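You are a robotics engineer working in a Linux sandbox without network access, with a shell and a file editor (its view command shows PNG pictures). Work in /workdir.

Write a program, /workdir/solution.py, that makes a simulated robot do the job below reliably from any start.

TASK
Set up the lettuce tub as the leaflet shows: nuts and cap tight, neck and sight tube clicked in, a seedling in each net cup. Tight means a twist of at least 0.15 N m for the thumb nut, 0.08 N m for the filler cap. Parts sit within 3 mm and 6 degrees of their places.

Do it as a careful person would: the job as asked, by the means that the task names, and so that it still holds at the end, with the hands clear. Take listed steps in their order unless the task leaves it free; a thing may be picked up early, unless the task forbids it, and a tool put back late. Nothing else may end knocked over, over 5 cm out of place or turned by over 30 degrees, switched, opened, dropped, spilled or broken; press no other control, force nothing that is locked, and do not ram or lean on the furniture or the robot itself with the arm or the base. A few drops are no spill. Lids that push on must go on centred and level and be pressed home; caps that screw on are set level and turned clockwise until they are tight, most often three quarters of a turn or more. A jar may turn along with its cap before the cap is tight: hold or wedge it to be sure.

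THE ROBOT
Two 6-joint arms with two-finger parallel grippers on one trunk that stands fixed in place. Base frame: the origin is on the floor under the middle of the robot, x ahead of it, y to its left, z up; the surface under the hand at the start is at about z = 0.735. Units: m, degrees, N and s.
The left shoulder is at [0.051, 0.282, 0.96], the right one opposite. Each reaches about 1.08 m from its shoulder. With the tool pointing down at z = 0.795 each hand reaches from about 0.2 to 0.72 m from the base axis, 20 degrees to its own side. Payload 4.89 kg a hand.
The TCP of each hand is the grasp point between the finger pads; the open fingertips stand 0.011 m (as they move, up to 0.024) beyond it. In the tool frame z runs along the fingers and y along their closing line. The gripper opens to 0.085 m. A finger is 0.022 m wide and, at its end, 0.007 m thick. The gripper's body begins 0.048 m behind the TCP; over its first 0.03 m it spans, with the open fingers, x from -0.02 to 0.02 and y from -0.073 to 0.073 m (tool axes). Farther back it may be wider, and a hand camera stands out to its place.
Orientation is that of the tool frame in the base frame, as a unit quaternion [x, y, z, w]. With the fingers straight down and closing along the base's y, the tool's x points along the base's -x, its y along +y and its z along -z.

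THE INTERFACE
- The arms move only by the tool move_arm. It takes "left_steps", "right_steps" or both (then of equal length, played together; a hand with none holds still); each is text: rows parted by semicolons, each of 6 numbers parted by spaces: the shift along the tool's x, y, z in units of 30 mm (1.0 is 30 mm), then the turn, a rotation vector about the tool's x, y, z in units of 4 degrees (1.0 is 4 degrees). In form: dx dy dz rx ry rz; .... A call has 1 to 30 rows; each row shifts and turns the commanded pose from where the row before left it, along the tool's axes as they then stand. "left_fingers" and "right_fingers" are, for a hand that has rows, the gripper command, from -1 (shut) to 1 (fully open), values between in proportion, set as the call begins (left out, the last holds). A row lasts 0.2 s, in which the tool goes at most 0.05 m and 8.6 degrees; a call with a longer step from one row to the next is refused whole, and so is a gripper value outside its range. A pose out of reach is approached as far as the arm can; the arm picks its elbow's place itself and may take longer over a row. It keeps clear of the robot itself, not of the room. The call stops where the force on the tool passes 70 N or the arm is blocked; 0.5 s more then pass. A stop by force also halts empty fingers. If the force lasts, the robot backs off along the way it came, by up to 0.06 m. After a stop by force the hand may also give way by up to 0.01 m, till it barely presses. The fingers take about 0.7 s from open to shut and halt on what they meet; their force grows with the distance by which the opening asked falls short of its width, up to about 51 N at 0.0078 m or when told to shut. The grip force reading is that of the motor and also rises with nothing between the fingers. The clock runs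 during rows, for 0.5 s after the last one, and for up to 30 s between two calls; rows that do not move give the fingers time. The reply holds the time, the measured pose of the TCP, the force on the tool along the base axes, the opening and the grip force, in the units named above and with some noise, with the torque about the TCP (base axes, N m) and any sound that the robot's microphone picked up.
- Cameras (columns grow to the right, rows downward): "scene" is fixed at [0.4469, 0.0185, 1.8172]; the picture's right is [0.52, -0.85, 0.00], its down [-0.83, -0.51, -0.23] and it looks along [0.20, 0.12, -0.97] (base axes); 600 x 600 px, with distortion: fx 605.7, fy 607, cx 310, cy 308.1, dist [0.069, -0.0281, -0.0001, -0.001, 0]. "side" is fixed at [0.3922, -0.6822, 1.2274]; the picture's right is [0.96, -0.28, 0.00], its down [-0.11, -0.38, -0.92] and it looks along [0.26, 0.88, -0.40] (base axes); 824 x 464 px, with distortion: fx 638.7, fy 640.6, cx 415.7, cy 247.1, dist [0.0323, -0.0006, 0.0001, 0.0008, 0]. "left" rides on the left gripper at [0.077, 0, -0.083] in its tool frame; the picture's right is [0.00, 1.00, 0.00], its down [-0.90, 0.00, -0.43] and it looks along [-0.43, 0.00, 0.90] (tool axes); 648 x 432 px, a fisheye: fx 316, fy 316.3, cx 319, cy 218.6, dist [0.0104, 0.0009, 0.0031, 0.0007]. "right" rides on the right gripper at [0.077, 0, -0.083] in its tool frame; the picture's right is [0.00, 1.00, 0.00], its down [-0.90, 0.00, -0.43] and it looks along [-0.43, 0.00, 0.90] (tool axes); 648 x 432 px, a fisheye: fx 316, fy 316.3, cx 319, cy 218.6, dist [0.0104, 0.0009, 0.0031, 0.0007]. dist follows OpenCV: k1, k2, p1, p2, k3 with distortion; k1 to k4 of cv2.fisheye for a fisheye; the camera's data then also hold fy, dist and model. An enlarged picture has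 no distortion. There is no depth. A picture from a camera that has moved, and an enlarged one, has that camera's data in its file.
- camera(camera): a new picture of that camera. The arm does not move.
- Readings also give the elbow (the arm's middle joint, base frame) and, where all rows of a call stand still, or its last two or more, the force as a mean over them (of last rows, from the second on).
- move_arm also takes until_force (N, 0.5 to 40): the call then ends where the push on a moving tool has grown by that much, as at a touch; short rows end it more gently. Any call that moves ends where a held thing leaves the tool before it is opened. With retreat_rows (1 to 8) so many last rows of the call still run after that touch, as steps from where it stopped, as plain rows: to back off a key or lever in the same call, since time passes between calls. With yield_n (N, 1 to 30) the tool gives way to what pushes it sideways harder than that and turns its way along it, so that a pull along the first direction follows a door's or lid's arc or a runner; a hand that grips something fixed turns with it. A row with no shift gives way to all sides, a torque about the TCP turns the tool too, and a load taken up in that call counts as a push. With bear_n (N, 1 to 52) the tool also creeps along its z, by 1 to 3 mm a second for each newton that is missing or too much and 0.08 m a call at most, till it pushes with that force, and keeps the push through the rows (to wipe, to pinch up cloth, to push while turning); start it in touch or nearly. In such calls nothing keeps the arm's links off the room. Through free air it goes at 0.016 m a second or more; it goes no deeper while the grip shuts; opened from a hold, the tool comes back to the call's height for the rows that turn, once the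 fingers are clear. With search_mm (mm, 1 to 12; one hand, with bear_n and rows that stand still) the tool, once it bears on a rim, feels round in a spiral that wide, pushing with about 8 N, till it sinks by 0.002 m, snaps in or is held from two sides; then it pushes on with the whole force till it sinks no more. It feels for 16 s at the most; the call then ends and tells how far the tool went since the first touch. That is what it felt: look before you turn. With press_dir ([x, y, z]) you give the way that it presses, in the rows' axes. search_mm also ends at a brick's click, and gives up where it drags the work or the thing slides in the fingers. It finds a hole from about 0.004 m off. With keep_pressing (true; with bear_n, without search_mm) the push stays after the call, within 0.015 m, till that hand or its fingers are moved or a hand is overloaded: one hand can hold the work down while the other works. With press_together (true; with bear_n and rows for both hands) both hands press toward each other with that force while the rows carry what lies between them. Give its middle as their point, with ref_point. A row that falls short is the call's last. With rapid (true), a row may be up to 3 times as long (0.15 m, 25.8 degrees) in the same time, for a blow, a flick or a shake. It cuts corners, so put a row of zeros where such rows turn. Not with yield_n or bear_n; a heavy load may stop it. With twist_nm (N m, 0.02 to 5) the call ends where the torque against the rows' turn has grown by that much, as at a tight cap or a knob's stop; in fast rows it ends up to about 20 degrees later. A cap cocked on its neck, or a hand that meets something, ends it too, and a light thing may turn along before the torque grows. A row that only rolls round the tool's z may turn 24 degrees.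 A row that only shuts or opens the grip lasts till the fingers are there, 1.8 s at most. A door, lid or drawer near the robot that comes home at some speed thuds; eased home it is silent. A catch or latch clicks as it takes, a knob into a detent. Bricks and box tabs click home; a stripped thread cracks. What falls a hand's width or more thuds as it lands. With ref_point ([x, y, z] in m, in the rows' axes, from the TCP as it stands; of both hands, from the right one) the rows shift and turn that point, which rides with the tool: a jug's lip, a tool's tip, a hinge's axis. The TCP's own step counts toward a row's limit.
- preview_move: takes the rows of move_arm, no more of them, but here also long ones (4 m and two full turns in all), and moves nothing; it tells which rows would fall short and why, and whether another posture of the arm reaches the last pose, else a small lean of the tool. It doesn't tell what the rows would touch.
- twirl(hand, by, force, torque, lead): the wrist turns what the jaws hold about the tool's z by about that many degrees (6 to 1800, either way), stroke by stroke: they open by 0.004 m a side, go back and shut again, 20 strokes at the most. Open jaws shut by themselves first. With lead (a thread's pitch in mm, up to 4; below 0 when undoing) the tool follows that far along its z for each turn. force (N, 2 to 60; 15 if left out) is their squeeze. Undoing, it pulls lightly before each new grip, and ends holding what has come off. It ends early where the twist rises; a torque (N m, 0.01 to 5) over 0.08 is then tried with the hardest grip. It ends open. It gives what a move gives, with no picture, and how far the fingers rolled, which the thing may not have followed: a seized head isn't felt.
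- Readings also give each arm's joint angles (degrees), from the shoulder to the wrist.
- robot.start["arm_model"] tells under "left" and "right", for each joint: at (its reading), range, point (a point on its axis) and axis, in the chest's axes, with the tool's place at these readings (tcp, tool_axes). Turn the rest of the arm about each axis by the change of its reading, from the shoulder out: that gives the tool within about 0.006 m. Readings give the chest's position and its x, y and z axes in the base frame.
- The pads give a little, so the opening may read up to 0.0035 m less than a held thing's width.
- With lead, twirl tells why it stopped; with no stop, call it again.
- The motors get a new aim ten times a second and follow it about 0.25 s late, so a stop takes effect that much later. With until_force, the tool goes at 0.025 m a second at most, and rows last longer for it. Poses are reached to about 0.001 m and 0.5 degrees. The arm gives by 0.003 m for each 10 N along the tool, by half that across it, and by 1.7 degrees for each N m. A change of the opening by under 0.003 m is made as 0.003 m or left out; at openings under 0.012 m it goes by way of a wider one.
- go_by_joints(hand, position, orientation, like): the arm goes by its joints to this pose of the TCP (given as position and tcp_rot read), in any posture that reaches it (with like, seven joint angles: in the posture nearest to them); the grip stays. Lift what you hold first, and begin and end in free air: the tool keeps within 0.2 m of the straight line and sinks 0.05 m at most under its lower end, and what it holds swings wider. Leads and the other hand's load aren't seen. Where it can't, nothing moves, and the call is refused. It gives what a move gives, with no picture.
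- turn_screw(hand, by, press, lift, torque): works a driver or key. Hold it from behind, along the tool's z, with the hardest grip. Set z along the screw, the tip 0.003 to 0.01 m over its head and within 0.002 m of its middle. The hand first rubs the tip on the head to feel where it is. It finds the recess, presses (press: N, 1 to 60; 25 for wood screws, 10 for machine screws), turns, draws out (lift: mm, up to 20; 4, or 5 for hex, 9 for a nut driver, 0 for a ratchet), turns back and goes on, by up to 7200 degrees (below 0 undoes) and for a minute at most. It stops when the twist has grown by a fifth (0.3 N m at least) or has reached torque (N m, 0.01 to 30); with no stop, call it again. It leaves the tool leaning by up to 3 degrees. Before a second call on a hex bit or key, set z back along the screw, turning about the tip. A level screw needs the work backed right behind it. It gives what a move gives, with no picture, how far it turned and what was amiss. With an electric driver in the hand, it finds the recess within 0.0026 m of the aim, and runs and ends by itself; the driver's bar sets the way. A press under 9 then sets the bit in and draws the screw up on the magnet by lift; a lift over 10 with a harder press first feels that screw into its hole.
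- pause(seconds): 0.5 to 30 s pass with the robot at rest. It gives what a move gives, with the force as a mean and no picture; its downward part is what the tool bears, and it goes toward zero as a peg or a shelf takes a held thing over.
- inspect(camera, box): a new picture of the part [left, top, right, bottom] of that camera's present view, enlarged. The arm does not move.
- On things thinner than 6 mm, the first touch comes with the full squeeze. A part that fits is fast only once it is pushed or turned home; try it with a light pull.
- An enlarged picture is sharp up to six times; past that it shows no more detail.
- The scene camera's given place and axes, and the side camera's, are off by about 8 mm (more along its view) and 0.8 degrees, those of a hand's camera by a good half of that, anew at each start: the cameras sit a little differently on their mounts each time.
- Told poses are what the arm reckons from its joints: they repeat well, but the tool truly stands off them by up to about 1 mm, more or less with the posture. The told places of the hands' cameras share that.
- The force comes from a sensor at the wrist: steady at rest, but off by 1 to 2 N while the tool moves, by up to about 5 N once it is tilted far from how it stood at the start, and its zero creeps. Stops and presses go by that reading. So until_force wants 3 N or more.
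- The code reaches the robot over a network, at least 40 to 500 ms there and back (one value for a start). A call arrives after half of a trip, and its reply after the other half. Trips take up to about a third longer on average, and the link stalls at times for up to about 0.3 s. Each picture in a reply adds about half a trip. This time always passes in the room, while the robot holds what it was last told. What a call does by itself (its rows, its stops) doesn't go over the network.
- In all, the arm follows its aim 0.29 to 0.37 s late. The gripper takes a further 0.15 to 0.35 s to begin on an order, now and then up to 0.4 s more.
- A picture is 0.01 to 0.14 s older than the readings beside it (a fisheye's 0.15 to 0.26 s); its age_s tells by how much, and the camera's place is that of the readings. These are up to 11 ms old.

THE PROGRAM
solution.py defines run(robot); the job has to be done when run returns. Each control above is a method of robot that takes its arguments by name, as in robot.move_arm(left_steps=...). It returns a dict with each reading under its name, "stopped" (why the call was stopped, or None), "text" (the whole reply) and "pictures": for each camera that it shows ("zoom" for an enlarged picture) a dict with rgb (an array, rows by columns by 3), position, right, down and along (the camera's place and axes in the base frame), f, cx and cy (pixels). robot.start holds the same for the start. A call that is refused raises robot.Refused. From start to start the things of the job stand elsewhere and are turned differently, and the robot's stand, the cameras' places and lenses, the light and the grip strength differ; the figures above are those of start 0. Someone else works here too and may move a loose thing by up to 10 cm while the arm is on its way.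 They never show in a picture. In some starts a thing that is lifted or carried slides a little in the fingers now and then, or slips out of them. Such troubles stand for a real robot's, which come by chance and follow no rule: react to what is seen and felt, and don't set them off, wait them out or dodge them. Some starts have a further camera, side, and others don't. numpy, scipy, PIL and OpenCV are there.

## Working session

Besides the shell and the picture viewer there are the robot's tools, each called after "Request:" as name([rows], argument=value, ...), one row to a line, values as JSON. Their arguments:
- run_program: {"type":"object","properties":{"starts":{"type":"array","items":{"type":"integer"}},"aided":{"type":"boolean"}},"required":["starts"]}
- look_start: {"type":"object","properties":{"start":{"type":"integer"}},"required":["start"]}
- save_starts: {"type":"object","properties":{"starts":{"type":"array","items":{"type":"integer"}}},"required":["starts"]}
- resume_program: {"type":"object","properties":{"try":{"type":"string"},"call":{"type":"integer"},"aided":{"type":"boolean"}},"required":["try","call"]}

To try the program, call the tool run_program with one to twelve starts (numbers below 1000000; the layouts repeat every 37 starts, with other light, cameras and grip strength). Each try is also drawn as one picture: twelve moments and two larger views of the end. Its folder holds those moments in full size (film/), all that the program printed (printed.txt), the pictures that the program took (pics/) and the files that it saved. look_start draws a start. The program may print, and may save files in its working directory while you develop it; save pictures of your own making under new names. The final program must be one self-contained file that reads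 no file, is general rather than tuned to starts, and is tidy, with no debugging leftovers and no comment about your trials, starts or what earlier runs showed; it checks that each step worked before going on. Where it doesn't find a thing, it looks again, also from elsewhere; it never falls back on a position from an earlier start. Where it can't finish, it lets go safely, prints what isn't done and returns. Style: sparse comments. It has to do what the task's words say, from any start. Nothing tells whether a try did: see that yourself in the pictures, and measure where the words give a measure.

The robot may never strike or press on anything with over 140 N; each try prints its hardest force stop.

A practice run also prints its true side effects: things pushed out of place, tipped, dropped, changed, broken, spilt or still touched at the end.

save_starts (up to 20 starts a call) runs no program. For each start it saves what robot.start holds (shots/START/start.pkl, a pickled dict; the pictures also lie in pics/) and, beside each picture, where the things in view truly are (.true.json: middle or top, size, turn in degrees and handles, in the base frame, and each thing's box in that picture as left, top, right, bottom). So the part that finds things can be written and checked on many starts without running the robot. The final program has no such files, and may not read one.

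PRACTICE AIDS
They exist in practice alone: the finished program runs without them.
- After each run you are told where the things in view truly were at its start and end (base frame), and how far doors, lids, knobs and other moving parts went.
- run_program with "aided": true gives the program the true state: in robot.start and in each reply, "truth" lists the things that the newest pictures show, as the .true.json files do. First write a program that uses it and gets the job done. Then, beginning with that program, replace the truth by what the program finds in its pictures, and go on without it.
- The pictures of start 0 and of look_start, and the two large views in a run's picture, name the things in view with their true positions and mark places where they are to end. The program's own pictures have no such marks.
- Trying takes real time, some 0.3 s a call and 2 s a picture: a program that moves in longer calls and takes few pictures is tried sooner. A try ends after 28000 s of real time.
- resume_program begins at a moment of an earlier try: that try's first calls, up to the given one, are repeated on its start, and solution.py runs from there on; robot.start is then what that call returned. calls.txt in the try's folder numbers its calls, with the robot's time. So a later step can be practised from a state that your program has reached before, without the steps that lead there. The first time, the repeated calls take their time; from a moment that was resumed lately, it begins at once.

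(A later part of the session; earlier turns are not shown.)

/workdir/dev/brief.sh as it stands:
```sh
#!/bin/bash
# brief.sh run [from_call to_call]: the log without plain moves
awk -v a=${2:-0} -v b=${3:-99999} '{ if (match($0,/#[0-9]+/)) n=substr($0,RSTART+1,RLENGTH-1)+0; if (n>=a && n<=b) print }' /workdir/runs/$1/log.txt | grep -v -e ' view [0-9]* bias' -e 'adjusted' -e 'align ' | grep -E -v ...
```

View /workdir/runs/018_start4/film.png

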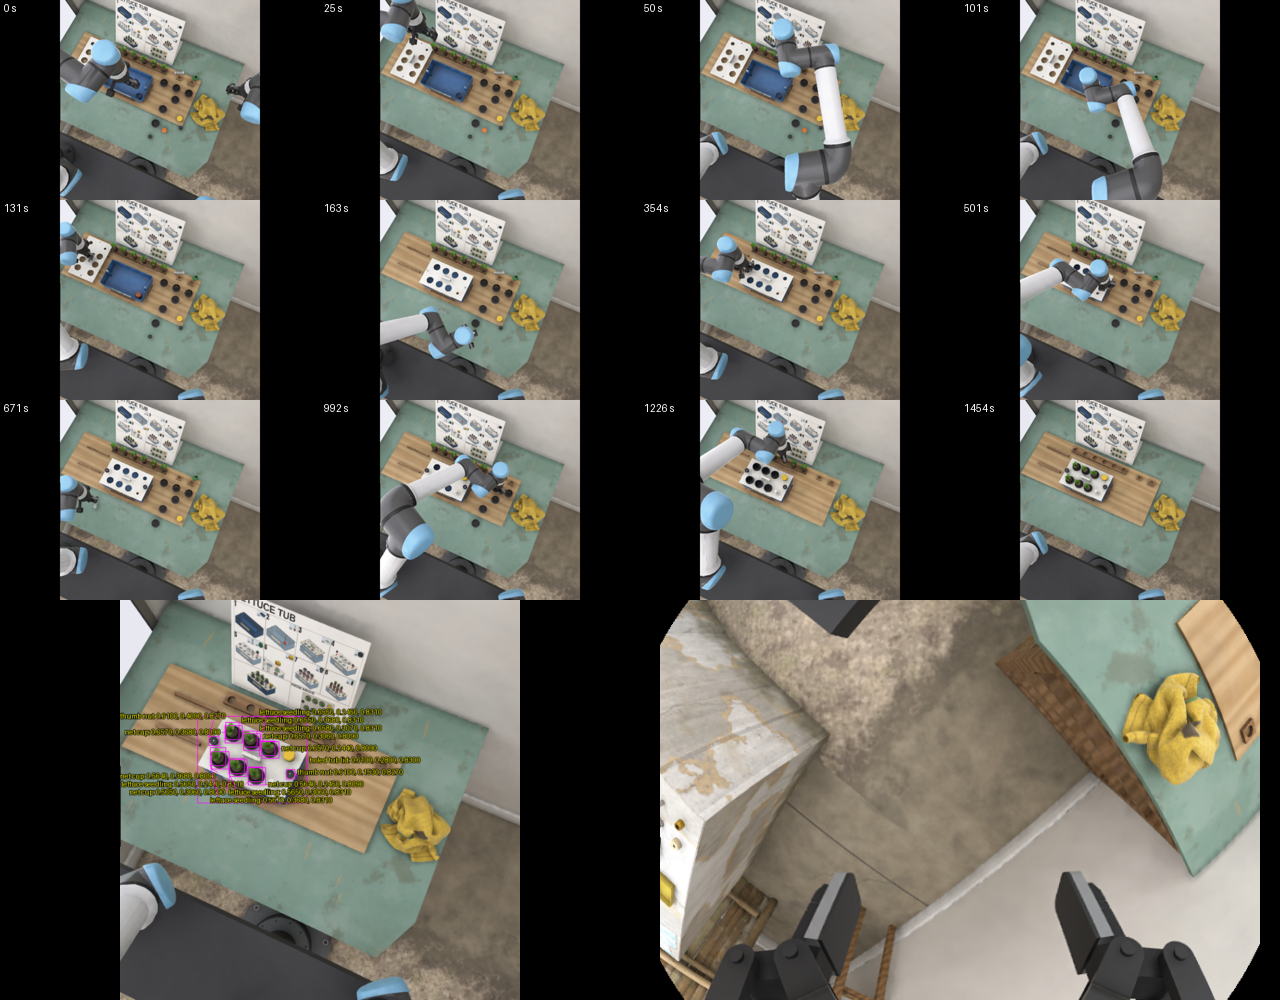

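Request:
run_program(starts=[0,1,2,3,5,6,7,8,9,10,11], aided=true)

```text
start 0: the program ran to its end; ended at 1719 s after 691 calls; force stops 0; side effects: none; picture: runs/019_start0/film.png
truly, at the start (base frame, m): level float middle [0.58, 0.02, 0.792], turned -90.0 degrees; holed tub lid middle [0.705, 0.51, 0.77], turned 0.0 degrees; net cup middle [0.66, 0.015, 0.767], turned -90.0 degrees; lettuce seedling middle [0.83, 0.404, 0.786], turned -90.0 degrees; net cup middle [0.661, -0.118, 0.767], turned 124.0 degrees; lettuce seedling middle [0.831, 0.334, 0.786], turned -23.0 degrees; net cup middle [0.555, -0.108, 0.767], turned -1.0 degrees; lettuce seedling middle [0.831, 0.266, 0.786], turned 44.0 degrees; net cup middle [0.731, 0.027, 0.767], turned 25.0 degrees; lettuce seedling middle [0.791, 0.19, 0.786], turned 175.0 degrees; net cup middle [0.745, -0.07, 0.767], turned -90.0 degrees; lettuce seedling middle [0.829, 0.125, 0.786], turned 178.0 degrees; net cup middle [0.745, -0.155, 0.767], turned -90.0 degrees; lettuce seedling middle [0.813, 0.017, 0.786], turned 58.0 degrees; thumb nut middle [0.58, -0.04, 0.751], turned -90.0 degrees; thumb nut middle [0.531, -0.007, 0.744], turned 165.0 degrees
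truly, at the end (base frame, m): level float middle [0.609, 0.129, 0.796], turned -98.0 degrees; holed tub lid middle [0.66, 0.23, 0.83], turned -89.0 degrees; net cup middle [0.706, 0.256, 0.809], turned 0.0 degrees; lettuce seedling middle [0.615, 0.317, 0.831], turned -15.0 degrees; net cup middle [0.613, 0.317, 0.809], turned 172.0 degrees; lettuce seedling middle [0.613, 0.256, 0.831], turned -77.0 degrees; net cup middle [0.706, 0.196, 0.809], turned 0.0 degrees; lettuce seedling middle [0.707, 0.317, 0.831], turned -16.0 degrees; net cup middle [0.705, 0.318, 0.809], turned 70.0 degrees; lettuce seedling middle [0.612, 0.192, 0.831], turned -152.0 degrees; net cup middle [0.615, 0.193, 0.809], turned -55.0 degrees; lettuce seedling middle [0.705, 0.256, 0.831], turned 118.0 degrees; net cup middle [0.614, 0.256, 0.809], turned -106.0 degrees; lettuce seedling middle [0.705, 0.196, 0.831], turned 102.0 degrees; thumb nut middle [0.659, 0.358, 0.827], turned 3.0 degrees; thumb nut middle [0.662, 0.102, 0.827], turned -173.0 degrees

start 1: the program ran to its end; ended at 1807 s after 717 calls; force stops 0; side effects: none; picture: runs/019_start1/film.png
truly, at the start (base frame, m): level float middle [0.545, -0.2, 0.783], turned -170.0 degrees; holed tub lid middle [0.805, 0.41, 0.77], turned 0.0 degrees; net cup middle [0.76, -0.085, 0.767], turned -90.0 degrees; lettuce seedling middle [0.93, 0.304, 0.786], turned -90.0 degrees; net cup middle [0.482, -0.095, 0.758], turned 122.0 degrees; lettuce seedling middle [0.931, 0.235, 0.786], turned -23.0 degrees; net cup middle [0.731, -0.19, 0.767], turned 74.0 degrees; lettuce seedling middle [0.931, 0.166, 0.786], turned 44.0 degrees; net cup middle [0.85, -0.062, 0.767], turned -19.0 degrees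; lettuce seedling middle [0.93, 0.096, 0.786], turned 111.0 degrees; net cup middle [0.845, -0.17, 0.767], turned -90.0 degrees; lettuce seedling middle [0.929, 0.025, 0.786], turned 178.0 degrees; net cup middle [0.929, -0.101, 0.767], turned 2.0 degrees; lettuce seedling middle [0.876, 0.095, 0.786], turned 89.0 degrees; thumb nut middle [0.691, -0.281, 0.751], turned -70.0 degrees; thumb nut middle [0.642, -0.27, 0.751], turned -4.0 degrees
truly, at the end (base frame, m): level float middle [0.709, 0.029, 0.796], turned -149.0 degrees; holed tub lid middle [0.76, 0.128, 0.83], turned -90.0 degrees; net cup middle [0.805, 0.216, 0.809], turned -46.0 degrees; lettuce seedling middle [0.93, 0.304, 0.786], turned -89.0 degrees; net cup middle [0.715, 0.092, 0.809], turned 152.0 degrees; lettuce seedling middle [0.932, 0.235, 0.786], turned -24.0 degrees; net cup middle [0.806, 0.091, 0.809], turned 73.0 degrees; lettuce seedling middle [0.807, 0.091, 0.831], turned 29.0 degrees; net cup middle [0.806, 0.155, 0.809], turned 71.0 degrees; lettuce seedling middle [0.805, 0.156, 0.831], turned 103.0 degrees; net cup middle [0.714, 0.154, 0.809], turned -136.0 degrees; lettuce seedling middle [0.804, 0.217, 0.831], turned 156.0 degrees; net cup middle [0.714, 0.216, 0.809], turned 8.0 degrees; lettuce seedling middle [0.876, 0.095, 0.786], turned 89.0 degrees; thumb nut middle [0.76, 0.257, 0.827], turned 80.0 degrees; thumb nut middle [0.76, 0.001, 0.827], turned 28.0 degrees

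start 2: the program ran to its end; ended at 938 s after 337 calls; force stops 0; side effects: none; picture: runs/019_start2/film.png
truly, at the start (base frame, m): level float middle [0.448, -0.235, 0.783], turned 2.0 degrees; holed tub lid middle [0.705, 0.41, 0.77], turned 0.0 degrees; net cup middle [0.639, -0.085, 0.767], turned 99.0 degrees; lettuce seedling middle [0.83, 0.304, 0.786], turned -90.0 degrees; net cup middle [0.495, -0.089, 0.758], turned -99.0 degrees; lettuce seedling middle [0.831, 0.234, 0.786], turned -23.0 degrees; net cup middle [0.668, -0.214, 0.767], turned -15.0 degrees; lettuce seedling middle [0.831, 0.166, 0.786], turned 44.0 degrees; net cup middle [0.745, -0.085, 0.767], turned -90.0 degrees; lettuce seedling middle [0.83, 0.096, 0.786], turned 111.0 degrees; net cup middle [0.911, -0.152, 0.756], turned -104.0 degrees; lettuce seedling middle [0.829, 0.025, 0.786], turned 178.0 degrees; net cup middle [0.745, -0.255, 0.767], turned -90.0 degrees; lettuce seedling middle [0.829, -0.046, 0.786], turned -115.0 degrees; thumb nut middle [0.433, -0.096, 0.742], turned -9.0 degrees; thumb nut middle [0.593, -0.228, 0.751], turned 134.0 degrees
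truly, at the end (base frame, m): level float middle [0.607, 0.03, 0.796], turned 23.0 degrees; holed tub lid middle [0.66, 0.13, 0.83], turned -90.0 degrees; net cup middle [0.639, -0.085, 0.767], turned 99.0 degrees; lettuce seedling middle [0.779, 0.314, 0.763], turned -73.0 degrees; net cup middle [0.495, -0.089, 0.758], turned -99.0 degrees; lettuce seedling middle [0.831, 0.234, 0.786], turned -23.0 degrees; net cup middle [0.668, -0.214, 0.767], turned -15.0 degrees; lettuce seedling middle [0.831, 0.166, 0.786], turned 44.0 degrees; net cup middle [0.745, -0.085, 0.767], turned -90.0 degrees; lettuce seedling middle [0.83, 0.096, 0.786], turned 111.0 degrees; net cup middle [0.911, -0.152, 0.756], turned -104.0 degrees; lettuce seedling middle [0.829, 0.025, 0.786], turned 178.0 degrees; net cup middle [0.745, -0.255, 0.767], turned -90.0 degrees; lettuce seedling middle [0.829, -0.046, 0.786], turned -115.0 degrees; thumb nut middle [0.659, 0.258, 0.827], turned -33.0 degrees; thumb nut middle [0.659, 0.002, 0.827], turned 104.0 degrees

start 3: the program ran to its end; ended at 4064 s after 2124 calls; force stops 0; side effects: none; picture: runs/019_start3/film.png
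truly, at the start (base frame, m): level float middle [0.356, -0.01, 0.783], turned 4.0 degrees; holed tub lid middle [0.655, 0.51, 0.77], turned 0.0 degrees; net cup middle [0.592, -0.033, 0.767], turned 160.0 degrees; lettuce seedling middle [0.78, 0.404, 0.786], turned -90.0 degrees; net cup middle [0.422, -0.013, 0.758], turned -166.0 degrees; lettuce seedling middle [0.781, 0.334, 0.786], turned -23.0 degrees; net cup middle [0.651, -0.157, 0.767], turned 45.0 degrees; lettuce seedling middle [0.781, 0.266, 0.786], turned 44.0 degrees; net cup middle [0.684, 0.026, 0.767], turned -72.0 degrees; lettuce seedling middle [0.78, 0.196, 0.786], turned 111.0 degrees; net cup middle [0.723, -0.06, 0.767], turned 96.0 degrees; lettuce seedling middle [0.779, 0.125, 0.786], turned 178.0 degrees; net cup middle [0.739, -0.168, 0.767], turned -122.0 degrees; lettuce seedling middle [0.78, 0.054, 0.786], turned -115.0 degrees; thumb nut middle [0.555, -0.118, 0.751], turned 118.0 degrees; thumb nut middle [0.507, 0.011, 0.751], turned -109.0 degrees
truly, at the end (base frame, m): level float middle [0.558, 0.129, 0.796], turned -5.0 degrees; holed tub lid middle [0.611, 0.229, 0.83], turned -90.0 degrees; net cup middle [0.592, -0.033, 0.767], turned 160.0 degrees; lettuce seedling middle [0.78, 0.404, 0.786], turned -90.0 degrees; net cup middle [0.422, -0.013, 0.758], turned -166.0 degrees; lettuce seedling middle [0.781, 0.334, 0.786], turned -23.0 degrees; net cup middle [0.651, -0.157, 0.767], turned 45.0 degrees; lettuce seedling middle [0.781, 0.266, 0.786], turned 44.0 degrees; net cup middle [0.684, 0.026, 0.767], turned -72.0 degrees; lettuce seedling middle [0.78, 0.196, 0.786], turned 111.0 degrees; net cup middle [0.723, -0.06, 0.767], turned 96.0 degrees; lettuce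 seedling middle [0.779, 0.125, 0.786], turned 178.0 degrees; net cup middle [0.739, -0.168, 0.767], turned -122.0 degrees; lettuce seedling middle [0.78, 0.054, 0.786], turned -115.0 degrees; thumb nut middle [0.61, 0.101, 0.827], turned 172.0 degrees; thumb nut middle [0.61, 0.357, 0.827], turned -67.0 degrees

start 5: the program ran to its end; ended at 2425 s after 1061 calls; force stops 0; side effects: none; picture: runs/019_start5/film.png
truly, at the start (base frame, m): level float middle [0.68, -0.13, 0.792], turned -90.0 degrees; holed tub lid middle [0.805, 0.36, 0.77], turned 0.0 degrees; net cup middle [0.569, -0.265, 0.758], turned -96.0 degrees; lettuce seedling middle [0.93, 0.254, 0.786], turned -90.0 degrees; net cup middle [0.76, -0.195, 0.767], turned -22.0 degrees; lettuce seedling middle [0.931, 0.185, 0.786], turned -23.0 degrees; net cup middle [0.731, -0.299, 0.767], turned 62.0 degrees; lettuce seedling middle [0.931, 0.116, 0.786], turned 44.0 degrees; net cup middle [0.845, -0.135, 0.767], turned -90.0 degrees; lettuce seedling middle [0.93, 0.046, 0.786], turned 111.0 degrees; net cup middle [0.845, -0.22, 0.767], turned -90.0 degrees; lettuce seedling middle [0.929, -0.025, 0.786], turned 178.0 degrees; net cup middle [0.958, -0.187, 0.767], turned -1.0 degrees; lettuce seedling middle [0.783, -0.128, 0.786], turned -177.0 degrees; thumb nut middle [0.647, -0.184, 0.751], turned -88.0 degrees; thumb nut middle [0.486, -0.243, 0.742], turned -64.0 degrees
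truly, at the end (base frame, m): level float middle [0.708, -0.02, 0.796], turned -114.0 degrees; holed tub lid middle [0.76, 0.08, 0.83], turned -90.0 degrees; net cup middle [0.569, -0.265, 0.758], turned -96.0 degrees; lettuce seedling middle [0.93, 0.254, 0.786], turned -90.0 degrees; net cup middle [0.76, -0.195, 0.767], turned -22.0 degrees; lettuce seedling middle [0.931, 0.185, 0.786], turned -23.0 degrees; net cup middle [0.731, -0.299, 0.767], turned 62.0 degrees; lettuce seedling middle [0.931, 0.116, 0.786], turned 44.0 degrees; net cup middle [0.845, -0.135, 0.767], turned -90.0 degrees; lettuce seedling middle [0.93, 0.046, 0.786], turned 111.0 degrees; net cup middle [0.555, 0.024, 0.758], turned -76.0 degrees; lettuce seedling middle [0.929, -0.025, 0.786], turned 178.0 degrees; net cup middle [0.958, -0.187, 0.767], turned -1.0 degrees; lettuce seedling middle [0.783, -0.128, 0.786], turned -177.0 degrees; thumb nut middle [0.76, -0.048, 0.827], turned -106.0 degrees; thumb nut middle [0.759, 0.208, 0.827], turned -37.0 degrees

start 6: the program ran to its end; ended at 1490 s after 597 calls; force stops 0; side effects: none; picture: runs/019_start6/film.png
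truly, at the start (base frame, m): level float middle [0.574, -0.177, 0.749], turned -90.0 degrees; holed tub lid middle [0.805, 0.46, 0.77], turned 0.0 degrees; net cup middle [0.735, -0.041, 0.767], turned 86.0 degrees; lettuce seedling middle [0.93, 0.354, 0.786], turned -90.0 degrees; net cup middle [0.76, -0.12, 0.767], turned -90.0 degrees; lettuce seedling middle [0.931, 0.284, 0.786], turned -23.0 degrees; net cup middle [0.76, -0.205, 0.767], turned -90.0 degrees; lettuce seedling middle [0.931, 0.216, 0.786], turned 44.0 degrees; net cup middle [0.845, -0.035, 0.767], turned -90.0 degrees; lettuce seedling middle [0.93, 0.146, 0.786], turned 111.0 degrees; net cup middle [0.845, -0.12, 0.767], turned -90.0 degrees; lettuce seedling middle [0.929, 0.075, 0.786], turned 178.0 degrees; net cup middle [0.845, -0.205, 0.767], turned -90.0 degrees; lettuce seedling middle [0.929, 0.004, 0.786], turned -115.0 degrees; thumb nut middle [0.504, -0.163, 0.742], turned -32.0 degrees; thumb nut middle [0.684, -0.236, 0.751], turned -68.0 degrees
truly, at the end (base frame, m): level float middle [0.709, 0.078, 0.796], turned -127.0 degrees; holed tub lid middle [0.76, 0.178, 0.83], turned -90.0 degrees; net cup middle [0.807, 0.267, 0.809], turned 131.0 degrees; lettuce seedling middle [0.715, 0.141, 0.831], turned 43.0 degrees; net cup middle [0.807, 0.141, 0.809], turned -105.0 degrees; lettuce seedling middle [0.715, 0.203, 0.831], turned -63.0 degrees; net cup middle [0.715, 0.204, 0.809], turned -75.0 degrees; lettuce seedling middle [0.807, 0.204, 0.831], turned -77.0 degrees; net cup middle [0.807, 0.204, 0.809], turned -7.0 degrees; lettuce seedling middle [0.805, 0.267, 0.831], turned 161.0 degrees; net cup middle [0.715, 0.266, 0.809], turned -30.0 degrees;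 lettuce seedling middle [0.806, 0.143, 0.831], turned 108.0 degrees; net cup middle [0.715, 0.141, 0.809], turned -45.0 degrees; lettuce seedling middle [0.716, 0.266, 0.831], turned -145.0 degrees; thumb nut middle [0.76, 0.307, 0.827], turned -41.0 degrees; thumb nut middle [0.76, 0.051, 0.827], turned -144.0 degrees

start 7: the program ran to its end; ended at 1479 s after 634 calls; force stops 0; side effects: none; picture: runs/019_start7/film.png
truly, at the start (base frame, m): level float middle [0.548, 0.032, 0.783], turned -173.0 degrees; holed tub lid middle [0.755, 0.56, 0.77], turned 0.0 degrees; net cup middle [0.718, 0.05, 0.767], turned 33.0 degrees; lettuce seedling middle [0.88, 0.454, 0.786], turned -90.0 degrees; net cup middle [0.47, -0.012, 0.758], turned 124.0 degrees; lettuce seedling middle [0.881, 0.384, 0.786], turned -23.0 degrees; net cup middle [0.71, -0.105, 0.767], turned -90.0 degrees; lettuce seedling middle [0.881, 0.316, 0.786], turned 44.0 degrees; net cup middle [0.795, 0.065, 0.767], turned -90.0 degrees; lettuce seedling middle [0.88, 0.246, 0.786], turned 111.0 degrees; net cup middle [0.795, -0.02, 0.767], turned -90.0 degrees; lettuce seedling middle [0.879, 0.175, 0.786], turned 178.0 degrees; net cup middle [0.782, -0.117, 0.767], turned 11.0 degrees; lettuce seedling middle [0.88, 0.104, 0.786], turned -115.0 degrees; thumb nut middle [0.457, -0.082, 0.742], turned 24.0 degrees; thumb nut middle [0.705, -0.03, 0.751], turned 158.0 degrees
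truly, at the end (base frame, m): level float middle [0.659, 0.179, 0.796], turned -156.0 degrees; holed tub lid middle [0.711, 0.279, 0.83], turned -89.0 degrees; net cup middle [0.757, 0.368, 0.809], turned 65.0 degrees; lettuce seedling middle [0.666, 0.305, 0.831], turned 45.0 degrees; net cup middle [0.665, 0.304, 0.809], turned 109.0 degrees; lettuce seedling middle [0.665, 0.242, 0.831], turned 42.0 degrees; net cup middle [0.758, 0.242, 0.809], turned -105.0 degrees; lettuce seedling middle [0.757, 0.241, 0.831], turned -76.0 degrees; net cup middle [0.757, 0.306, 0.809], turned -14.0 degrees; lettuce seedling middle [0.755, 0.368, 0.831], turned 163.0 degrees; net cup middle [0.665, 0.367, 0.809], turned -43.0 degrees; lettuce seedling middle [0.755, 0.304, 0.831], turned -153.0 degrees; net cup middle [0.666, 0.243, 0.809], turned 117.0 degrees; lettuce seedling middle [0.665, 0.366, 0.831], turned -17.0 degrees; thumb nut middle [0.711, 0.152, 0.827], turned 73.0 degrees; thumb nut middle [0.711, 0.408, 0.827], turned -172.0 degrees

start 8: the program ran to its end; ended at 1745 s after 609 calls; force stops 0; side effects: none; picture: runs/019_start8/film.png
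truly, at the start (base frame, m): level float middle [0.492, -0.066, 0.783], turned -13.0 degrees; holed tub lid middle [0.705, 0.46, 0.77], turned 0.0 degrees; net cup middle [0.593, -0.132, 0.767], turned 100.0 degrees; lettuce seedling middle [0.83, 0.354, 0.786], turned -90.0 degrees; net cup middle [0.66, -0.12, 0.767], turned -90.0 degrees; lettuce seedling middle [0.794, 0.281, 0.786], turned -31.0 degrees; net cup middle [0.582, -0.211, 0.767], turned -92.0 degrees; lettuce seedling middle [0.831, 0.216, 0.786], turned 44.0 degrees; net cup middle [0.745, -0.035, 0.767], turned -90.0 degrees; lettuce seedling middle [0.83, 0.146, 0.786], turned 111.0 degrees; net cup middle [0.745, -0.12, 0.767], turned -90.0 degrees; lettuce seedling middle [0.829, 0.075, 0.786], turned 178.0 degrees; net cup middle [0.745, -0.205, 0.767], turned -90.0 degrees; lettuce seedling middle [0.812, -0.039, 0.786], turned 131.0 degrees; thumb nut middle [0.606, -0.074, 0.751], turned -164.0 degrees; thumb nut middle [0.666, -0.182, 0.751], turned -50.0 degrees
truly, at the end (base frame, m): level float middle [0.607, 0.079, 0.796], turned -9.0 degrees; holed tub lid middle [0.66, 0.179, 0.83], turned -90.0 degrees; net cup middle [0.616, 0.268, 0.809], turned 143.0 degrees; lettuce seedling middle [0.618, 0.267, 0.831], turned -21.0 degrees; net cup middle [0.707, 0.142, 0.809], turned -136.0 degrees; lettuce seedling middle [0.708, 0.203, 0.831], turned -46.0 degrees; net cup middle [0.615, 0.205, 0.809], turned -108.0 degrees; lettuce seedling middle [0.707, 0.144, 0.831], turned 48.0 degrees; net cup middle [0.707, 0.266, 0.809], turned -61.0 degrees; lettuce seedling middle [0.707, 0.263, 0.831], turned -98.0 degrees; net cup middle [0.707, 0.205, 0.809], turned -29.0 degrees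; lettuce seedling middle [0.829, 0.075, 0.786], turned 178.0 degrees; net cup middle [0.615, 0.143, 0.809], turned -46.0 degrees; lettuce seedling middle [0.812, -0.039, 0.786], turned 131.0 degrees; thumb nut middle [0.659, 0.052, 0.827], turned -137.0 degrees; thumb nut middle [0.661, 0.308, 0.827], turned -9.0 degrees

start 9: the program ran to its end; ended at 1637 s after 618 calls; force stops 0; side effects: none; picture: runs/019_start9/film.png
truly, at the start (base frame, m): level float middle [0.68, 0.02, 0.792], turned -90.0 degrees; holed tub lid middle [0.805, 0.51, 0.77], turned 0.0 degrees; net cup middle [0.571, 0.002, 0.758], turned -92.0 degrees; lettuce seedling middle [0.93, 0.404, 0.786], turned -90.0 degrees; net cup middle [0.769, -0.026, 0.767], turned 113.0 degrees; lettuce seedling middle [0.931, 0.334, 0.786], turned -23.0 degrees; net cup middle [0.502, -0.157, 0.758], turned -84.0 degrees; lettuce seedling middle [0.931, 0.266, 0.786], turned 44.0 degrees; net cup middle [0.845, 0.015, 0.767], turned -90.0 degrees; lettuce seedling middle [0.93, 0.196, 0.786], turned 111.0 degrees; net cup middle [0.845, -0.07, 0.767], turned -90.0 degrees; lettuce seedling middle [0.929, 0.125, 0.786], turned 178.0 degrees; net cup middle [0.845, -0.155, 0.767], turned -90.0 degrees; lettuce seedling middle [0.93, 0.054, 0.786], turned -115.0 degrees; thumb nut middle [0.742, -0.116, 0.751], turned -91.0 degrees; thumb nut middle [0.648, -0.183, 0.751], turned 7.0 degrees
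truly, at the end (base frame, m): level float middle [0.707, 0.13, 0.796], turned -82.0 degrees; holed tub lid middle [0.76, 0.231, 0.83], turned -90.0 degrees; net cup middle [0.806, 0.256, 0.809], turned 4.0 degrees; lettuce seedling middle [0.715, 0.194, 0.831], turned 44.0 degrees; net cup middle [0.806, 0.194, 0.809], turned 69.0 degrees; lettuce seedling middle [0.715, 0.319, 0.831], turned -5.0 degrees; net cup middle [0.714, 0.195, 0.809], turned 21.0 degrees; lettuce seedling middle [0.807, 0.317, 0.831], turned -15.0 degrees; net cup middle [0.807, 0.318, 0.809], turned -60.0 degrees; lettuce seedling middle [0.804, 0.193, 0.831], turned -154.0 degrees; net cup middle [0.715, 0.319, 0.809], turned -58.0 degrees; lettuce seedling middle [0.804, 0.255, 0.831], turned -119.0 degrees; net cup middle [0.715, 0.258, 0.809], turned -60.0 degrees; lettuce seedling middle [0.715, 0.257, 0.831], turned 11.0 degrees; thumb nut middle [0.761, 0.358, 0.827], turned -130.0 degrees; thumb nut middle [0.759, 0.102, 0.827], turned 26.0 degrees

start 10: the program ran to its end; ended at 978 s after 463 calls; force stops 0; side effects: none; picture: runs/019_start10/film.png
truly, at the start (base frame, m): level float middle [0.522, 0.001, 0.783], turned -91.0 degrees; holed tub lid middle [0.755, 0.51, 0.77], turned 0.0 degrees; net cup middle [0.535, -0.143, 0.758], turned -106.0 degrees; lettuce seedling middle [0.88, 0.404, 0.786], turned -90.0 degrees; net cup middle [0.709, -0.018, 0.767], turned -90.0 degrees; lettuce seedling middle [0.881, 0.334, 0.786], turned -23.0 degrees; net cup middle [0.73, -0.146, 0.767], turned 108.0 degrees; lettuce seedling middle [0.834, 0.276, 0.786], turned 2.0 degrees; net cup middle [0.785, 0.029, 0.767], turned -134.0 degrees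; lettuce seedling middle [0.88, 0.196, 0.786], turned 111.0 degrees; net cup middle [0.795, -0.07, 0.767], turned -90.0 degrees; lettuce seedling middle [0.879, 0.125, 0.786], turned 178.0 degrees; net cup middle [0.806, -0.167, 0.767], turned -106.0 degrees; lettuce seedling middle [0.88, 0.054, 0.786], turned -115.0 degrees; thumb nut middle [0.578, -0.028, 0.746], turned 153.0 degrees; thumb nut middle [0.65, -0.17, 0.751], turned -125.0 degrees
truly, at the end (base frame, m): level float middle [0.657, 0.129, 0.796], turned -93.0 degrees; holed tub lid middle [0.71, 0.23, 0.83], turned -90.0 degrees; net cup middle [0.535, -0.143, 0.758], turned -106.0 degrees; lettuce seedling middle [0.88, 0.404, 0.786], turned -90.0 degrees; net cup middle [0.709, -0.018, 0.767], turned -90.0 degrees; lettuce seedling middle [0.881, 0.334, 0.786], turned -23.0 degrees; net cup middle [0.73, -0.146, 0.767], turned 108.0 degrees; lettuce seedling middle [0.834, 0.276, 0.786], turned 2.0 degrees; net cup middle [0.785, 0.029, 0.767], turned -134.0 degrees; lettuce seedling middle [0.88, 0.196, 0.786], turned 111.0 degrees; net cup middle [0.795, -0.07, 0.767], turned -90.0 degrees; lettuce seedling middle [0.879, 0.125, 0.786], turned 178.0 degrees; net cup middle [0.806, -0.167, 0.767], turned -106.0 degrees; lettuce seedling middle [0.879, 0.054, 0.786], turned -115.0 degrees; thumb nut middle [0.724, 0.396, 0.751], turned 10.0 degrees; thumb nut middle [0.71, 0.358, 0.827], turned 34.0 degrees

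start 11: the program ran to its end; ended at 1524 s after 496 calls; force stops 0; side effects: none; picture: runs/019_start11/film.png
truly, at the start (base frame, m): level float middle [0.63, -0.08, 0.792], turned -90.0 degrees; holed tub lid middle [0.755, 0.41, 0.77], turned 0.0 degrees; net cup middle [0.71, -0.085, 0.767], turned -90.0 degrees; lettuce seedling middle [0.88, 0.304, 0.786], turned -90.0 degrees; net cup middle [0.456, -0.276, 0.758], turned -90.0 degrees; lettuce seedling middle [0.881, 0.235, 0.786], turned -23.0 degrees; net cup middle [0.464, -0.175, 0.758], turned 106.0 degrees; lettuce seedling middle [0.833, 0.176, 0.786], turned -85.0 degrees; net cup middle [0.808, -0.067, 0.767], turned -97.0 degrees; lettuce seedling middle [0.88, 0.096, 0.786], turned 111.0 degrees; net cup middle [0.807, -0.179, 0.767], turned 5.0 degrees; lettuce seedling middle [0.879, 0.025, 0.786], turned 178.0 degrees; net cup middle [0.795, -0.255, 0.767], turned -90.0 degrees; lettuce seedling middle [0.879, -0.046, 0.786], turned -115.0 degrees; thumb nut middle [0.713, -0.201, 0.751], turned -47.0 degrees; thumb nut middle [0.692, -0.261, 0.751], turned -134.0 degrees
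truly, at the end (base frame, m): level float middle [0.657, 0.031, 0.796], turned -78.0 degrees; holed tub lid middle [0.71, 0.132, 0.83], turned -90.0 degrees; net cup middle [0.756, 0.158, 0.809], turned 45.0 degrees; lettuce seedling middle [0.664, 0.095, 0.831], turned -77.0 degrees; net cup middle [0.664, 0.096, 0.809], turned -61.0 degrees; lettuce seedling middle [0.756, 0.094, 0.831], turned -64.0 degrees; net cup middle [0.663, 0.158, 0.809], turned 62.0 degrees; lettuce seedling middle [0.665, 0.157, 0.831], turned -95.0 degrees; net cup middle [0.757, 0.219, 0.809], turned -68.0 degrees; lettuce seedling middle [0.755, 0.219, 0.831], turned 161.0 degrees; net cup middle [0.755, 0.095, 0.809], turned -71.0 degrees; lettuce seedling middle [0.754, 0.156, 0.831], turned -120.0 degrees; net cup middle [0.665, 0.219, 0.809], turned -30.0 degrees; lettuce seedling middle [0.662, 0.217, 0.831], turned -150.0 degrees; thumb nut middle [0.71, 0.259, 0.827], turned -16.0 degrees; thumb nut middle [0.709, 0.003, 0.827], turned -47.0 degrees
```

```bash
cd /workdir
for s in 0 1 2 3 5 6 7 8 9 10 11; do echo "== $s"; grep -v '^        ' runs/019_start$s/log.txt | grep -e Trying -e 'end:' -e 'Not done' -e Error | cut -c1-170 | sed 's/Trying again: //'; done
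```

```text
== 0
 384.2 #119 the fingers met something at the thumb nut.
 438.9 #150 the thumb nut is no longer where it was.
1343.9 #484 the fingers met something at the net cup.
1719.4 #691 end: real 2187 s, cpu 67 s
== 1
 739.1 #203 the fingers met something at the sight tube.
 786.3 #229 the fingers met something at the sight tube.
1606.6 #601 there is no free way for the hand.
1644.0 #623 there is no free way for the hand.
1678.3 #643 there is no free way for the hand.
1712.7 #663 there is no free way for the hand.
1750.6 #685 there is no free way for the hand.
1788.3 #707 there is no free way for the hand.
1788.3 #707 Not done: the seedling is not in place.
1806.6 #717 end: real 2210 s, cpu 68 s
== 2
 619.1 #159 the sight tube is no longer where it was.
 788.4 #255 the fingers met something at the sight tube.
 861.0 #295 the sight tube is no longer where it was.
 873.3 #303 no grip fits the sight tube where it lies.
 898.1 #314 the fingers met something at the sight tube.
 928.1 #332 the fingers met something at the sight tube.
 928.1 #332 Not done: the sight tube is not in place.
 938.3 #337 end: real 1298 s, cpu 80 s
== 3
 378.3 #116 the grip missed the thumb nut.
 881.4 #305 the sight tube would not come to hand.
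1175.7 #473 the sight tube would not come to hand.
1458.7 #634 the sight tube would not come to hand.
1754.8 #804 the sight tube would not come to hand.
2038.9 #967 the sight tube would not come to hand.
2583.7 #1268 the grip missed the filler neck.
2877.6 #1440 the filler neck would not come to hand.
3164.7 #1605 the filler neck would not come to hand.
3471.4 #1783 the filler neck would not come to hand.
3770.5 #1957 the filler neck would not come to hand.
4058.6 #2121 the filler neck would not come to hand.
4058.6 #2121 Not done: the filler neck is not in place.
4063.7 #2124 end: real 4250 s, cpu 145 s
== 5
 906.0 #280 the filler cap did not run down its thread.
1258.5 #465 the filler cap would not come to hand.
1442.9 #557 the filler cap did not come up (stopped in row 4 (left hand): the held thing left the tool; the commanded pose is now the measured one).
1761.8 #721 the hand did not arrive (stopped in row 9 (left hand): the held thing left the tool; the commanded pose is now the measured one).
2097.4 #892 the filler cap would not come to hand.
2420.2 #1058 the filler cap would not come to hand.
2420.2 #1058 Not done: the filler cap is not in place.
2425.0 #1061 end: real 2833 s, cpu 109 s
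== 6
 601.6 #157 the fingers met something at the sight tube.
 694.5 #205 the filler neck is no longer where it was.
 715.1 #218 the grip missed the filler neck.
 729.0 #228 the filler neck is no longer where it was.
1305.9 #494 the seedling did not come up (stopped in row 4 (left hand): the held thing left the tool; the commanded pose is now the measured one).
1338.9 #515 the seedling did not come up (stopped in row 4 (left hand): the held thing left the tool; the commanded pose is now the measured one).
1388.7 #541 the hand did not arrive ().
1490.3 #597 end: real 2032 s, cpu 56 s
== 7
1478.6 #634 end: real 1988 s, cpu 62 s
== 8
 806.0 #216 the filler neck is no longer where it was.
1544.4 #506 the seedling is no longer where it was.
1648.3 #554 the seedling is no longer where it was.
1665.4 #564 the seedling is no longer where it was.
1683.5 #574 the seedling is no longer where it was.
1700.4 #584 the seedling is no longer where it was.
1716.9 #594 the seedling is no longer where it was.
1733.8 #604 the seedling is no longer where it was.
1733.8 #604 Not done: the seedling is not in place.
1744.9 #609 end: real 2104 s, cpu 70 s
== 9
 770.4 #225 the grip missed the filler neck.
 793.2 #238 the grip missed the filler neck.
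1529.3 #564 there is no free way for the hand.
1636.6 #618 end: real 2011 s, cpu 52 s
== 10
 227.0 #112 the thumb nut did not run down its thread.
 237.4 #120 no grip fits the thumb nut where it lies.
 320.3 #163 the fingers met something at the thumb nut.
 599.1 #230 the thumb nut is no longer where it was.
 609.2 #238 no grip fits the thumb nut where it lies.
 690.0 #286 no thumb nut is in sight.
 781.8 #344 no grip fits the thumb nut where it lies.
 876.3 #402 no grip fits the thumb nut where it lies.
 971.3 #460 no grip fits the thumb nut where it lies.
 971.3 #460 Not done: the thumb nut is not in place.
 977.7 #463 end: real 1348 s, cpu 62 s
== 11
 633.9 #142 the sight tube did not come up (stopped in row 3 (right hand): the held thing left the tool; the commanded pose is now the measured one).
1523.9 #496 end: real 1989 s, cpu 43 s
```

```bash
cd /workdir; W=210 dev/brief.sh 019_start10 76 240 | cut -c1-210
```

```text
125.4 #76 load lid@[ 1.1 -0.1 45.9] t0 s0.66 [ 0.06 -0.03 -0. ] [-0.02 0. -0.16] shows 0.65 view 27
#78 move l 8 {until_force: 4} [-0.6 -0.2 52.7] F [-0. 0. -2.] w12.2 g38.8 
#80 move l 13 {until_force: 4} [ 0.4 -0.1 33.3] F [0. 0. 1.] w12.2 g38.6 TOUCH r12
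#81 move l 1 {fingers: -0.25} [ 0.3 -0.1 33.3] F [0. 0. 0.] w32.3 g0.1 
146.7 #90 examine nut@[-133.9 -257.3 -80. ] t0 s0.88 -> nut@[-133.9 -257.3 -80. ] t0 s0.88 [30, 31]
146.7 #90 plan nut@[-133.9 -257.3 -80. ] t0 s0.88 0 -> left lean 0 width 26 open 39 cost 2.1 nut@[ 1. 129.1 4.5] t0 s0.00 0.2s
#91 move l 8 {fingers: -0.09} [-133.9 -257.4 8.8] F [ 1. 0. -1.] w38.7 g0.2 
149.7 #92 confirm nut@[-133. -257.3 -80. ] t0 s0.96 [ 0.88 0.08 -0. ] shows 1.00
#94 move l 16 {until_force: 5} [-132.5 -257.6 -45.7] F [-1. -0. -1.] w38.7 g0.0 
#98 move l 1 {fingers: -1.0} [-132.4 -257.7 -45.5] F [-0. 0. 0.] w24.3 g38.3 
168.3 #101 load nut@[ 1.2 129.4 29.3] t1 s0.75 [-0.27 0.04 0.3 ] [ 0.01 -0.76 -0.12] shows 0.94 view 33
168.3 #101 drift [-0.18 0.22 0. ]
#102 move l 5 {until_force: 4} [ 1.5 129.6 55.7] F [ 0. -0. -0.] w24.3 g38.6 
#103 move l 12 {until_force: 4} [ 1.4 129.8 52.4] F [0. 1. 0.] w24.0 g39.1 TOUCH r7
#104 move l 8 {bear_n: 8, search_mm: 4} [ -3. 138.8 42.8] F [0. 0. 1.] w24.0 g39.0 stopped in row 8 (left hand): it sank and bears again, or is held from two the left tool went since the first touch: [-0.0045, 
#105 twir l 1 {by: 1800, lead: 1, force: 20, torque: 0.25} [ 1.8 135.6 41. ] F [ 0. 0. -1.] w0.0 g31.0 the grip shut on nothing fingers rolled: 140.0 strokes: 2 HEARD thud
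#106 twir l 1 {by: 1800, lead: 1, force: 20, torque: 0.25} [ 1.8 135.6 40.9] F [-0. 0. -1.] w0.0 g31.2 the jaws are shut, and hold nothing fingers rolled: 0.0 strokes: 0
#107 twir l 1 {by: 1800, lead: 1, force: 20, torque: 0.25} [ 1.8 135.6 40.9] F [ 0. 0. -0.] w0.0 g31.6 the jaws are shut, and hold nothing fingers rolled: 0.0 strokes: 0
#108 twir l 1 {by: 1800, lead: 1, force: 20, torque: 0.25} [ 1.8 135.6 40.9] F [ 0. 0. -1.] w0.0 g31.5 the jaws are shut, and hold nothing fingers rolled: 0.0 strokes: 0
#109 twir l 1 {by: 1800, lead: 1, force: 20, torque: 0.25} [ 1.8 135.6 41. ] F [ 0. 0. -0.] w0.0 g32.1 the jaws are shut, and hold nothing fingers rolled: 0.0 strokes: 0
#110 twir l 1 {by: 1800, lead: 1, force: 20, torque: 0.25} [ 1.8 135.6 40.9] F [ 1. 0. -1.] w0.0 g30.6 the jaws are shut, and hold nothing fingers rolled: 0.0 strokes: 0
#111 twir l 1 {by: -1800, lead: -1, force: 20} [ 1.8 135.6 40.9] F [ 0. 0. -0.] w0.0 g31.3 the jaws are shut, and hold nothing fingers rolled: 0.0 strokes: 0
#112 move l 1 {fingers: -1.0} [ 1.8 135.6 40.9] F [ 0. 0. -0.] w0.0 g31.2 
227.0 #112 Trying again: the thumb nut did not run down its thread.
#113 move l 1 {fingers: -0.09} [ 1.8 135.6 40.9] F [ 1. 1. -1.] w38.7 g0.0 
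237.4 #120 examine nut@[ 12. 165.6 -71. ] t0 s0.84 -> nut@[ 13.3 166.6 -54.8] t174 s0.75 [35, 36]
237.4 #120 plan nut@[ 13.3 166.6 -54.8] t174 s0.75 0 -> None 0.1s
237.4 #120 plan nut@[ 13.3 166.6 -54.8] t174 s0.75 1 -> None 0.1s
237.4 #120 plan nut@[ 13.3 166.6 -54.8] t174 s0.75 2 -> None 0.1s
237.4 #120 plan nut@[ 13.3 166.6 -54.8] t174 s0.75 3 -> None 0.1s
237.4 #120 Trying again: no grip fits the thumb nut where it lies.
246.8 #126 examine nut@[ -63.9 -399.4 -67.7] t22 s0.99 -> nut@[ -61. -398.3 -52.1] t169 s0.90 [38, 39]
246.8 #126 plan nut@[ -61. -398.3 -52.1] t169 s0.90 0 -> right lean -138 width 26 open 39 cost 9.3 nut@[-212.5 -150. -67.2] t90 s0.00 0.2s
#128 move r 13 {fingers: -0.09} [ -65.3 -379.9 9. ] F [-4. -2. 1.] w38.7 g0.0 
255.4 #129 confirm nut@[ -58.9 -398.3 -52.7] t171 s0.98 [ 1.68 0.15 -0.61] shows 1.00
#131 move r 16 {until_force: 5} [ -61.4 -380.4 -46.1] F [-4. -1. 1.] w38.7 g0.1 
#132 move r 1 {fingers: -1.0} [ -61.4 -380.4 -46.1] F [-3. -1. 1.] w25.9 g38.6 
269.1 #135 load nut@[-211.7 -149.7 -36.5] t88 s0.61 [-0.52 -0.66 0.14] [ 0.1 -1.74 0.19] shows 0.96 view 41
#136 move r 15 {until_force: 3} [-217.8 -156.2 -49.9] F [1. 2. 2.] w25.9 g38.5 TOUCH r12
#137 move r 1 {fingers: -0.09} [-217.8 -156.2 -49.9] F [1. 2. 1.] w38.4 g0.1 
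280.1 #142 examine nut@[-212.5 -150. -67.2] t90 s1.00 -> nut@[-211.6 -143.4 -68.1] t81 s0.74 [42, 43]
280.1 #142 plan nut@[-211.6 -143.4 -68.1] t81 s0.74 0 -> right lean -45 width 26 open 39 cost 5.7 nut@[-205. 30. -80.] t0 s0.00 0.3s
#143 move r 7 {fingers: -0.09} [-194.6 -126.9 8.5] F [-2. -2. 0.] w39.0 g0.0 
283.1 #144 confirm nut@[-211.6 -143.2 -68.8] t80 s0.78 [ 0.13 0.04 -0.65] shows 1.00
#146 move r 16 {until_force: 5} [-194.6 -126.3 -46.7] F [-2. -2. 1.] w39.0 g0.1 
#148 move r 1 {fingers: -1.0} [-194.4 -126.9 -46.4] F [-2. -2. 1.] w24.0 g38.8 
296.5 #151 load nut@[-205.3 30.9 -48.1] t5 s0.56 [-2.32 -0.54 0.25] [-0.04 5.18 0.08] shows 0.83 view 45
#152 move r 15 {until_force: 3} [-205.6 11.8 -52.7] F [2. 2. 2.] w24.0 g39.0 TOUCH r12
#153 move r 1 {fingers: -0.09} [-205.6 11.8 -52.7] F [3. 1. 1.] w38.7 g0.0 
307.7 #158 examine nut@[-205. 30. -80.] t0 s1.00 -> nut@[-205.6 29.3 -64.5] t178 s0.89 [46, 47]
307.7 #158 plan nut@[-205.6 29.3 -64.5] t178 s0.89 0 -> left lean -138 width 26 open 39 cost 10.3 nut@[-212.5 -150. -67.2] t90 s0.00 0.1s
#160 move l 9 {fingers: -0.09} [-195.8 42.5 0.6] F [ 2. -2. -0.] w38.7 g0.1 
315.2 #161 confirm nut@[-205.6 30.8 -69. ] t175 s0.95 [ 0.1 0.93 -4.4 ] shows 1.00
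#163 move l 17 {until_force: 5} [-196.4 44.3 -54.7] F [ 2. -4. 1.] w38.7 g0.1 TOUCH r15
320.3 #163 Trying again: the fingers met something at the thumb nut.
#164 move l 1 {fingers: -0.09} [-196.4 44.3 -54.7] F [ 2. -3. 0.] w38.7 g0.4 
330.1 #171 examine nut@[-205.9 30.1 -64.3] t177 s0.91 -> nut@[-205.9 30.1 -64.3] t177 s0.91 [50, 51]
330.1 #171 plan nut@[-205.9 30.1 -64.3] t177 s0.91 0 -> left lean -138 width 26 open 39 cost 9.0 nut@[-212.5 -150. -67.2] t90 s0.00 0.2s
#172 move l 5 {fingers: -0.09} [-195.2 17.3 0.9] F [0. 0. 1.] w38.4 g0.1 
332.6 #173 confirm nut@[-205.5 29.7 -66.7] t178 s0.98 [ 0.25 -0.31 -2.41] shows 1.00
#175 move l 17 {until_force: 5} [-196.1 16.7 -55.9] F [-1. 1. 3.] w38.4 g0.0 
#176 move l 1 {fingers: -1.0} [-195.1 16.2 -55.3] F [-0. 0. 7.] w24.3 g39.6 
345.9 #179 load nut@[-211.9 -150.5 -36. ] t93 s0.68 [-0.96 -0.48 0.13] [-0.23 3.04 0.02] shows 0.92 view 53
#180 move l 15 {until_force: 3} [-222.4 -147.2 -49.8] F [-0. 0. 1.] w24.3 g39.2 TOUCH r12
#181 move l 1 {fingers: -0.09} [-222.4 -147.2 -49.8] F [-0. 0. 0.] w39.0 g0.1 
357.4 #186 examine nut@[-212.5 -150. -67.2] t90 s1.00 -> nut@[-213.8 -151.7 -67. ] t88 s0.83 [54, 55]
357.4 #186 plan nut@[-213.8 -151.7 -67. ] t88 s0.83 0 -> left lean -45 width 26 open 39 cost 6.3 nut@[-205. 30. -80.] t0 s0.00 0.4s
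#187 move l 7 {fingers: -0.09} [-187.9 -159. 6.1] F [ 0. -2. 1.] w39.0 g0.0 
360.5 #188 confirm nut@[-213.7 -151.8 -68.5] t92 s0.84 [ 0.17 0.09 -1.9 ] shows 1.00
#192 move l 17 {until_force: 5} [-187.4 -158.9 -51.5] F [ 1. -1. 1.] w39.0 g0.1 
#193 move l 1 {fingers: -1.0} [-187.4 -158.9 -51.4] F [ 1. -2. 1.] w24.0 g38.4 
376.9 #196 load nut@[-205. 30.4 -48.9] t0 s0.58 [-0.77 0.04 -0.69] [ 0.24 -0.07 0.14] shows 0.88 view 57
#197 move l 15 {until_force: 3} [-219.6 22. -53.4] F [0. 1. 2.] w24.0 g39.3 TOUCH r12
#198 move l 1 {fingers: -0.09} [-219.6 22. -53.4] F [0. 1. 1.] w38.7 g0.0 
388.1 #203 examine nut@[-205. 30. -80.] t0 s1.00 -> nut@[-204.5 29.9 -80. ] t0 s0.92 [58, 59]
388.1 #203 plan nut@[-204.5 29.9 -80. ] t0 s0.92 0 -> left lean 0 width 26 open 39 cost 1.5 nut@[ 1. 129.1 4.5] t0 s0.00 0.2s
#204 move l 6 {fingers: -0.09} [-204.4 30.6 1.8] F [ 1. 0. -1.] w39.0 g0.0 
390.8 #205 confirm nut@[-204. 30.2 -80. ] t0 s0.88 [ 0.55 0.29 -0. ] shows 1.00
#207 move l 16 {until_force: 5} [-203.5 30. -52.5] F [ 1. 1. -0.] w39.0 g0.0 
#208 move l 1 {fingers: -1.0} [-203.4 30. -52.4] F [ 1. 0. -0.] w25.6 g38.5 
404.2 #211 load nut@[ 3.8 128.7 26.3] t1 s0.76 [-2.65 -0.12 3.12] [0.22 1.44 0.12] shows 0.96 view 61
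404.2 #211 drift [-0.98 -0.49 0. ]
#214 move l 5 {until_force: 4} [ 0.5 128.7 48.2] F [ 0. -0. -1.] w25.6 g38.8 
#215 move l 12 {until_force: 4} [ 0.5 128.8 44.9] F [0. 0. 0.] w25.6 g38.4 TOUCH r6
#216 move l 8 {bear_n: 8, search_mm: 4} [ -0.7 128.8 38.7] F [1. 1. 1.] w25.6 g39.3 stopped in row 8 (left hand): it sank and bears again, or is held from two the left tool went since the first touch: [-0.0011,
#217 twir l 1 {by: 1800, lead: 1, force: 20, torque: 0.25} [ -0.9 128.1 35. ] F [1. 0. 0.] w38.4 g0.1 fingers rolled: 1040.0 strokes: 7
#218 twir l 1 {by: 1800, lead: 1, force: 20, torque: 0.25} [ -0.4 128.3 33.4] F [ 1. -1. -0.] w38.1 g0.0 fingers rolled: 910.0 strokes: 6
#219 twir l 1 {by: 1800, lead: 1, force: 20, torque: 0.25} [ -1.2 127.7 34.3] F [ 0. 0. -0.] w38.1 g0.0 the twist at the wrist rose to the torque asked for fingers rolled: 238.0 strokes: 4
#220 move l 1 {fingers: -0.09} [ -1.2 127.7 34.3] F [0. 0. 0.] w38.1 g0.1 
595.8 #228 examine nut@[ 12.9 166.7 -71. ] t0 s0.70 -> nut@[ 15. 169.1 -68.1] t22 s0.76 [64, 65]
595.8 #228 plan nut@[ 15. 169.1 -68.1] t22 s0.76 0 -> left lean 32 width 26 open 39 cost 4.5 nut@[-205. -150. -80.] t0 s0.00 0.5s
#229 move l 7 {fingers: -0.09} [ 12.9 170.6 17.3] F [ 0. 0. -1.] w38.7 g0.1 
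599.1 #230 confirm nut@[ 15.7 169.7 -74.1] t17 s0.70 [ 0.62 1.21 -5.77] shows 0.90
599.1 #230 Trying again: the thumb nut is no longer where it was.
#231 move l 1 {fingers: -0.09} [ 13. 170.5 17.5] F [ 0. 0. -1.] w38.7 g0.1 
609.2 #238 examine nut@[ 12.8 166. -71. ] t0 s0.87 -> nut@[ 13.3 166.5 -54.7] t174 s0.74 [68, 69]
609.2 #238 plan nut@[ 13.3 166.5 -54.7] t174 s0.74 0 -> None 0.1s
609.2 #238 plan nut@[ 13.3 166.5 -54.7] t174 s0.74 1 -> None 0.1s
609.2 #238 plan nut@[ 13.3 166.5 -54.7] t174 s0.74 2 -> None 0.1s
609.2 #238 plan nut@[ 13.3 166.5 -54.7] t174 s0.74 3 -> None 0.1s
609.2 #238 Trying again: no grip fits the thumb nut where it lies.
```

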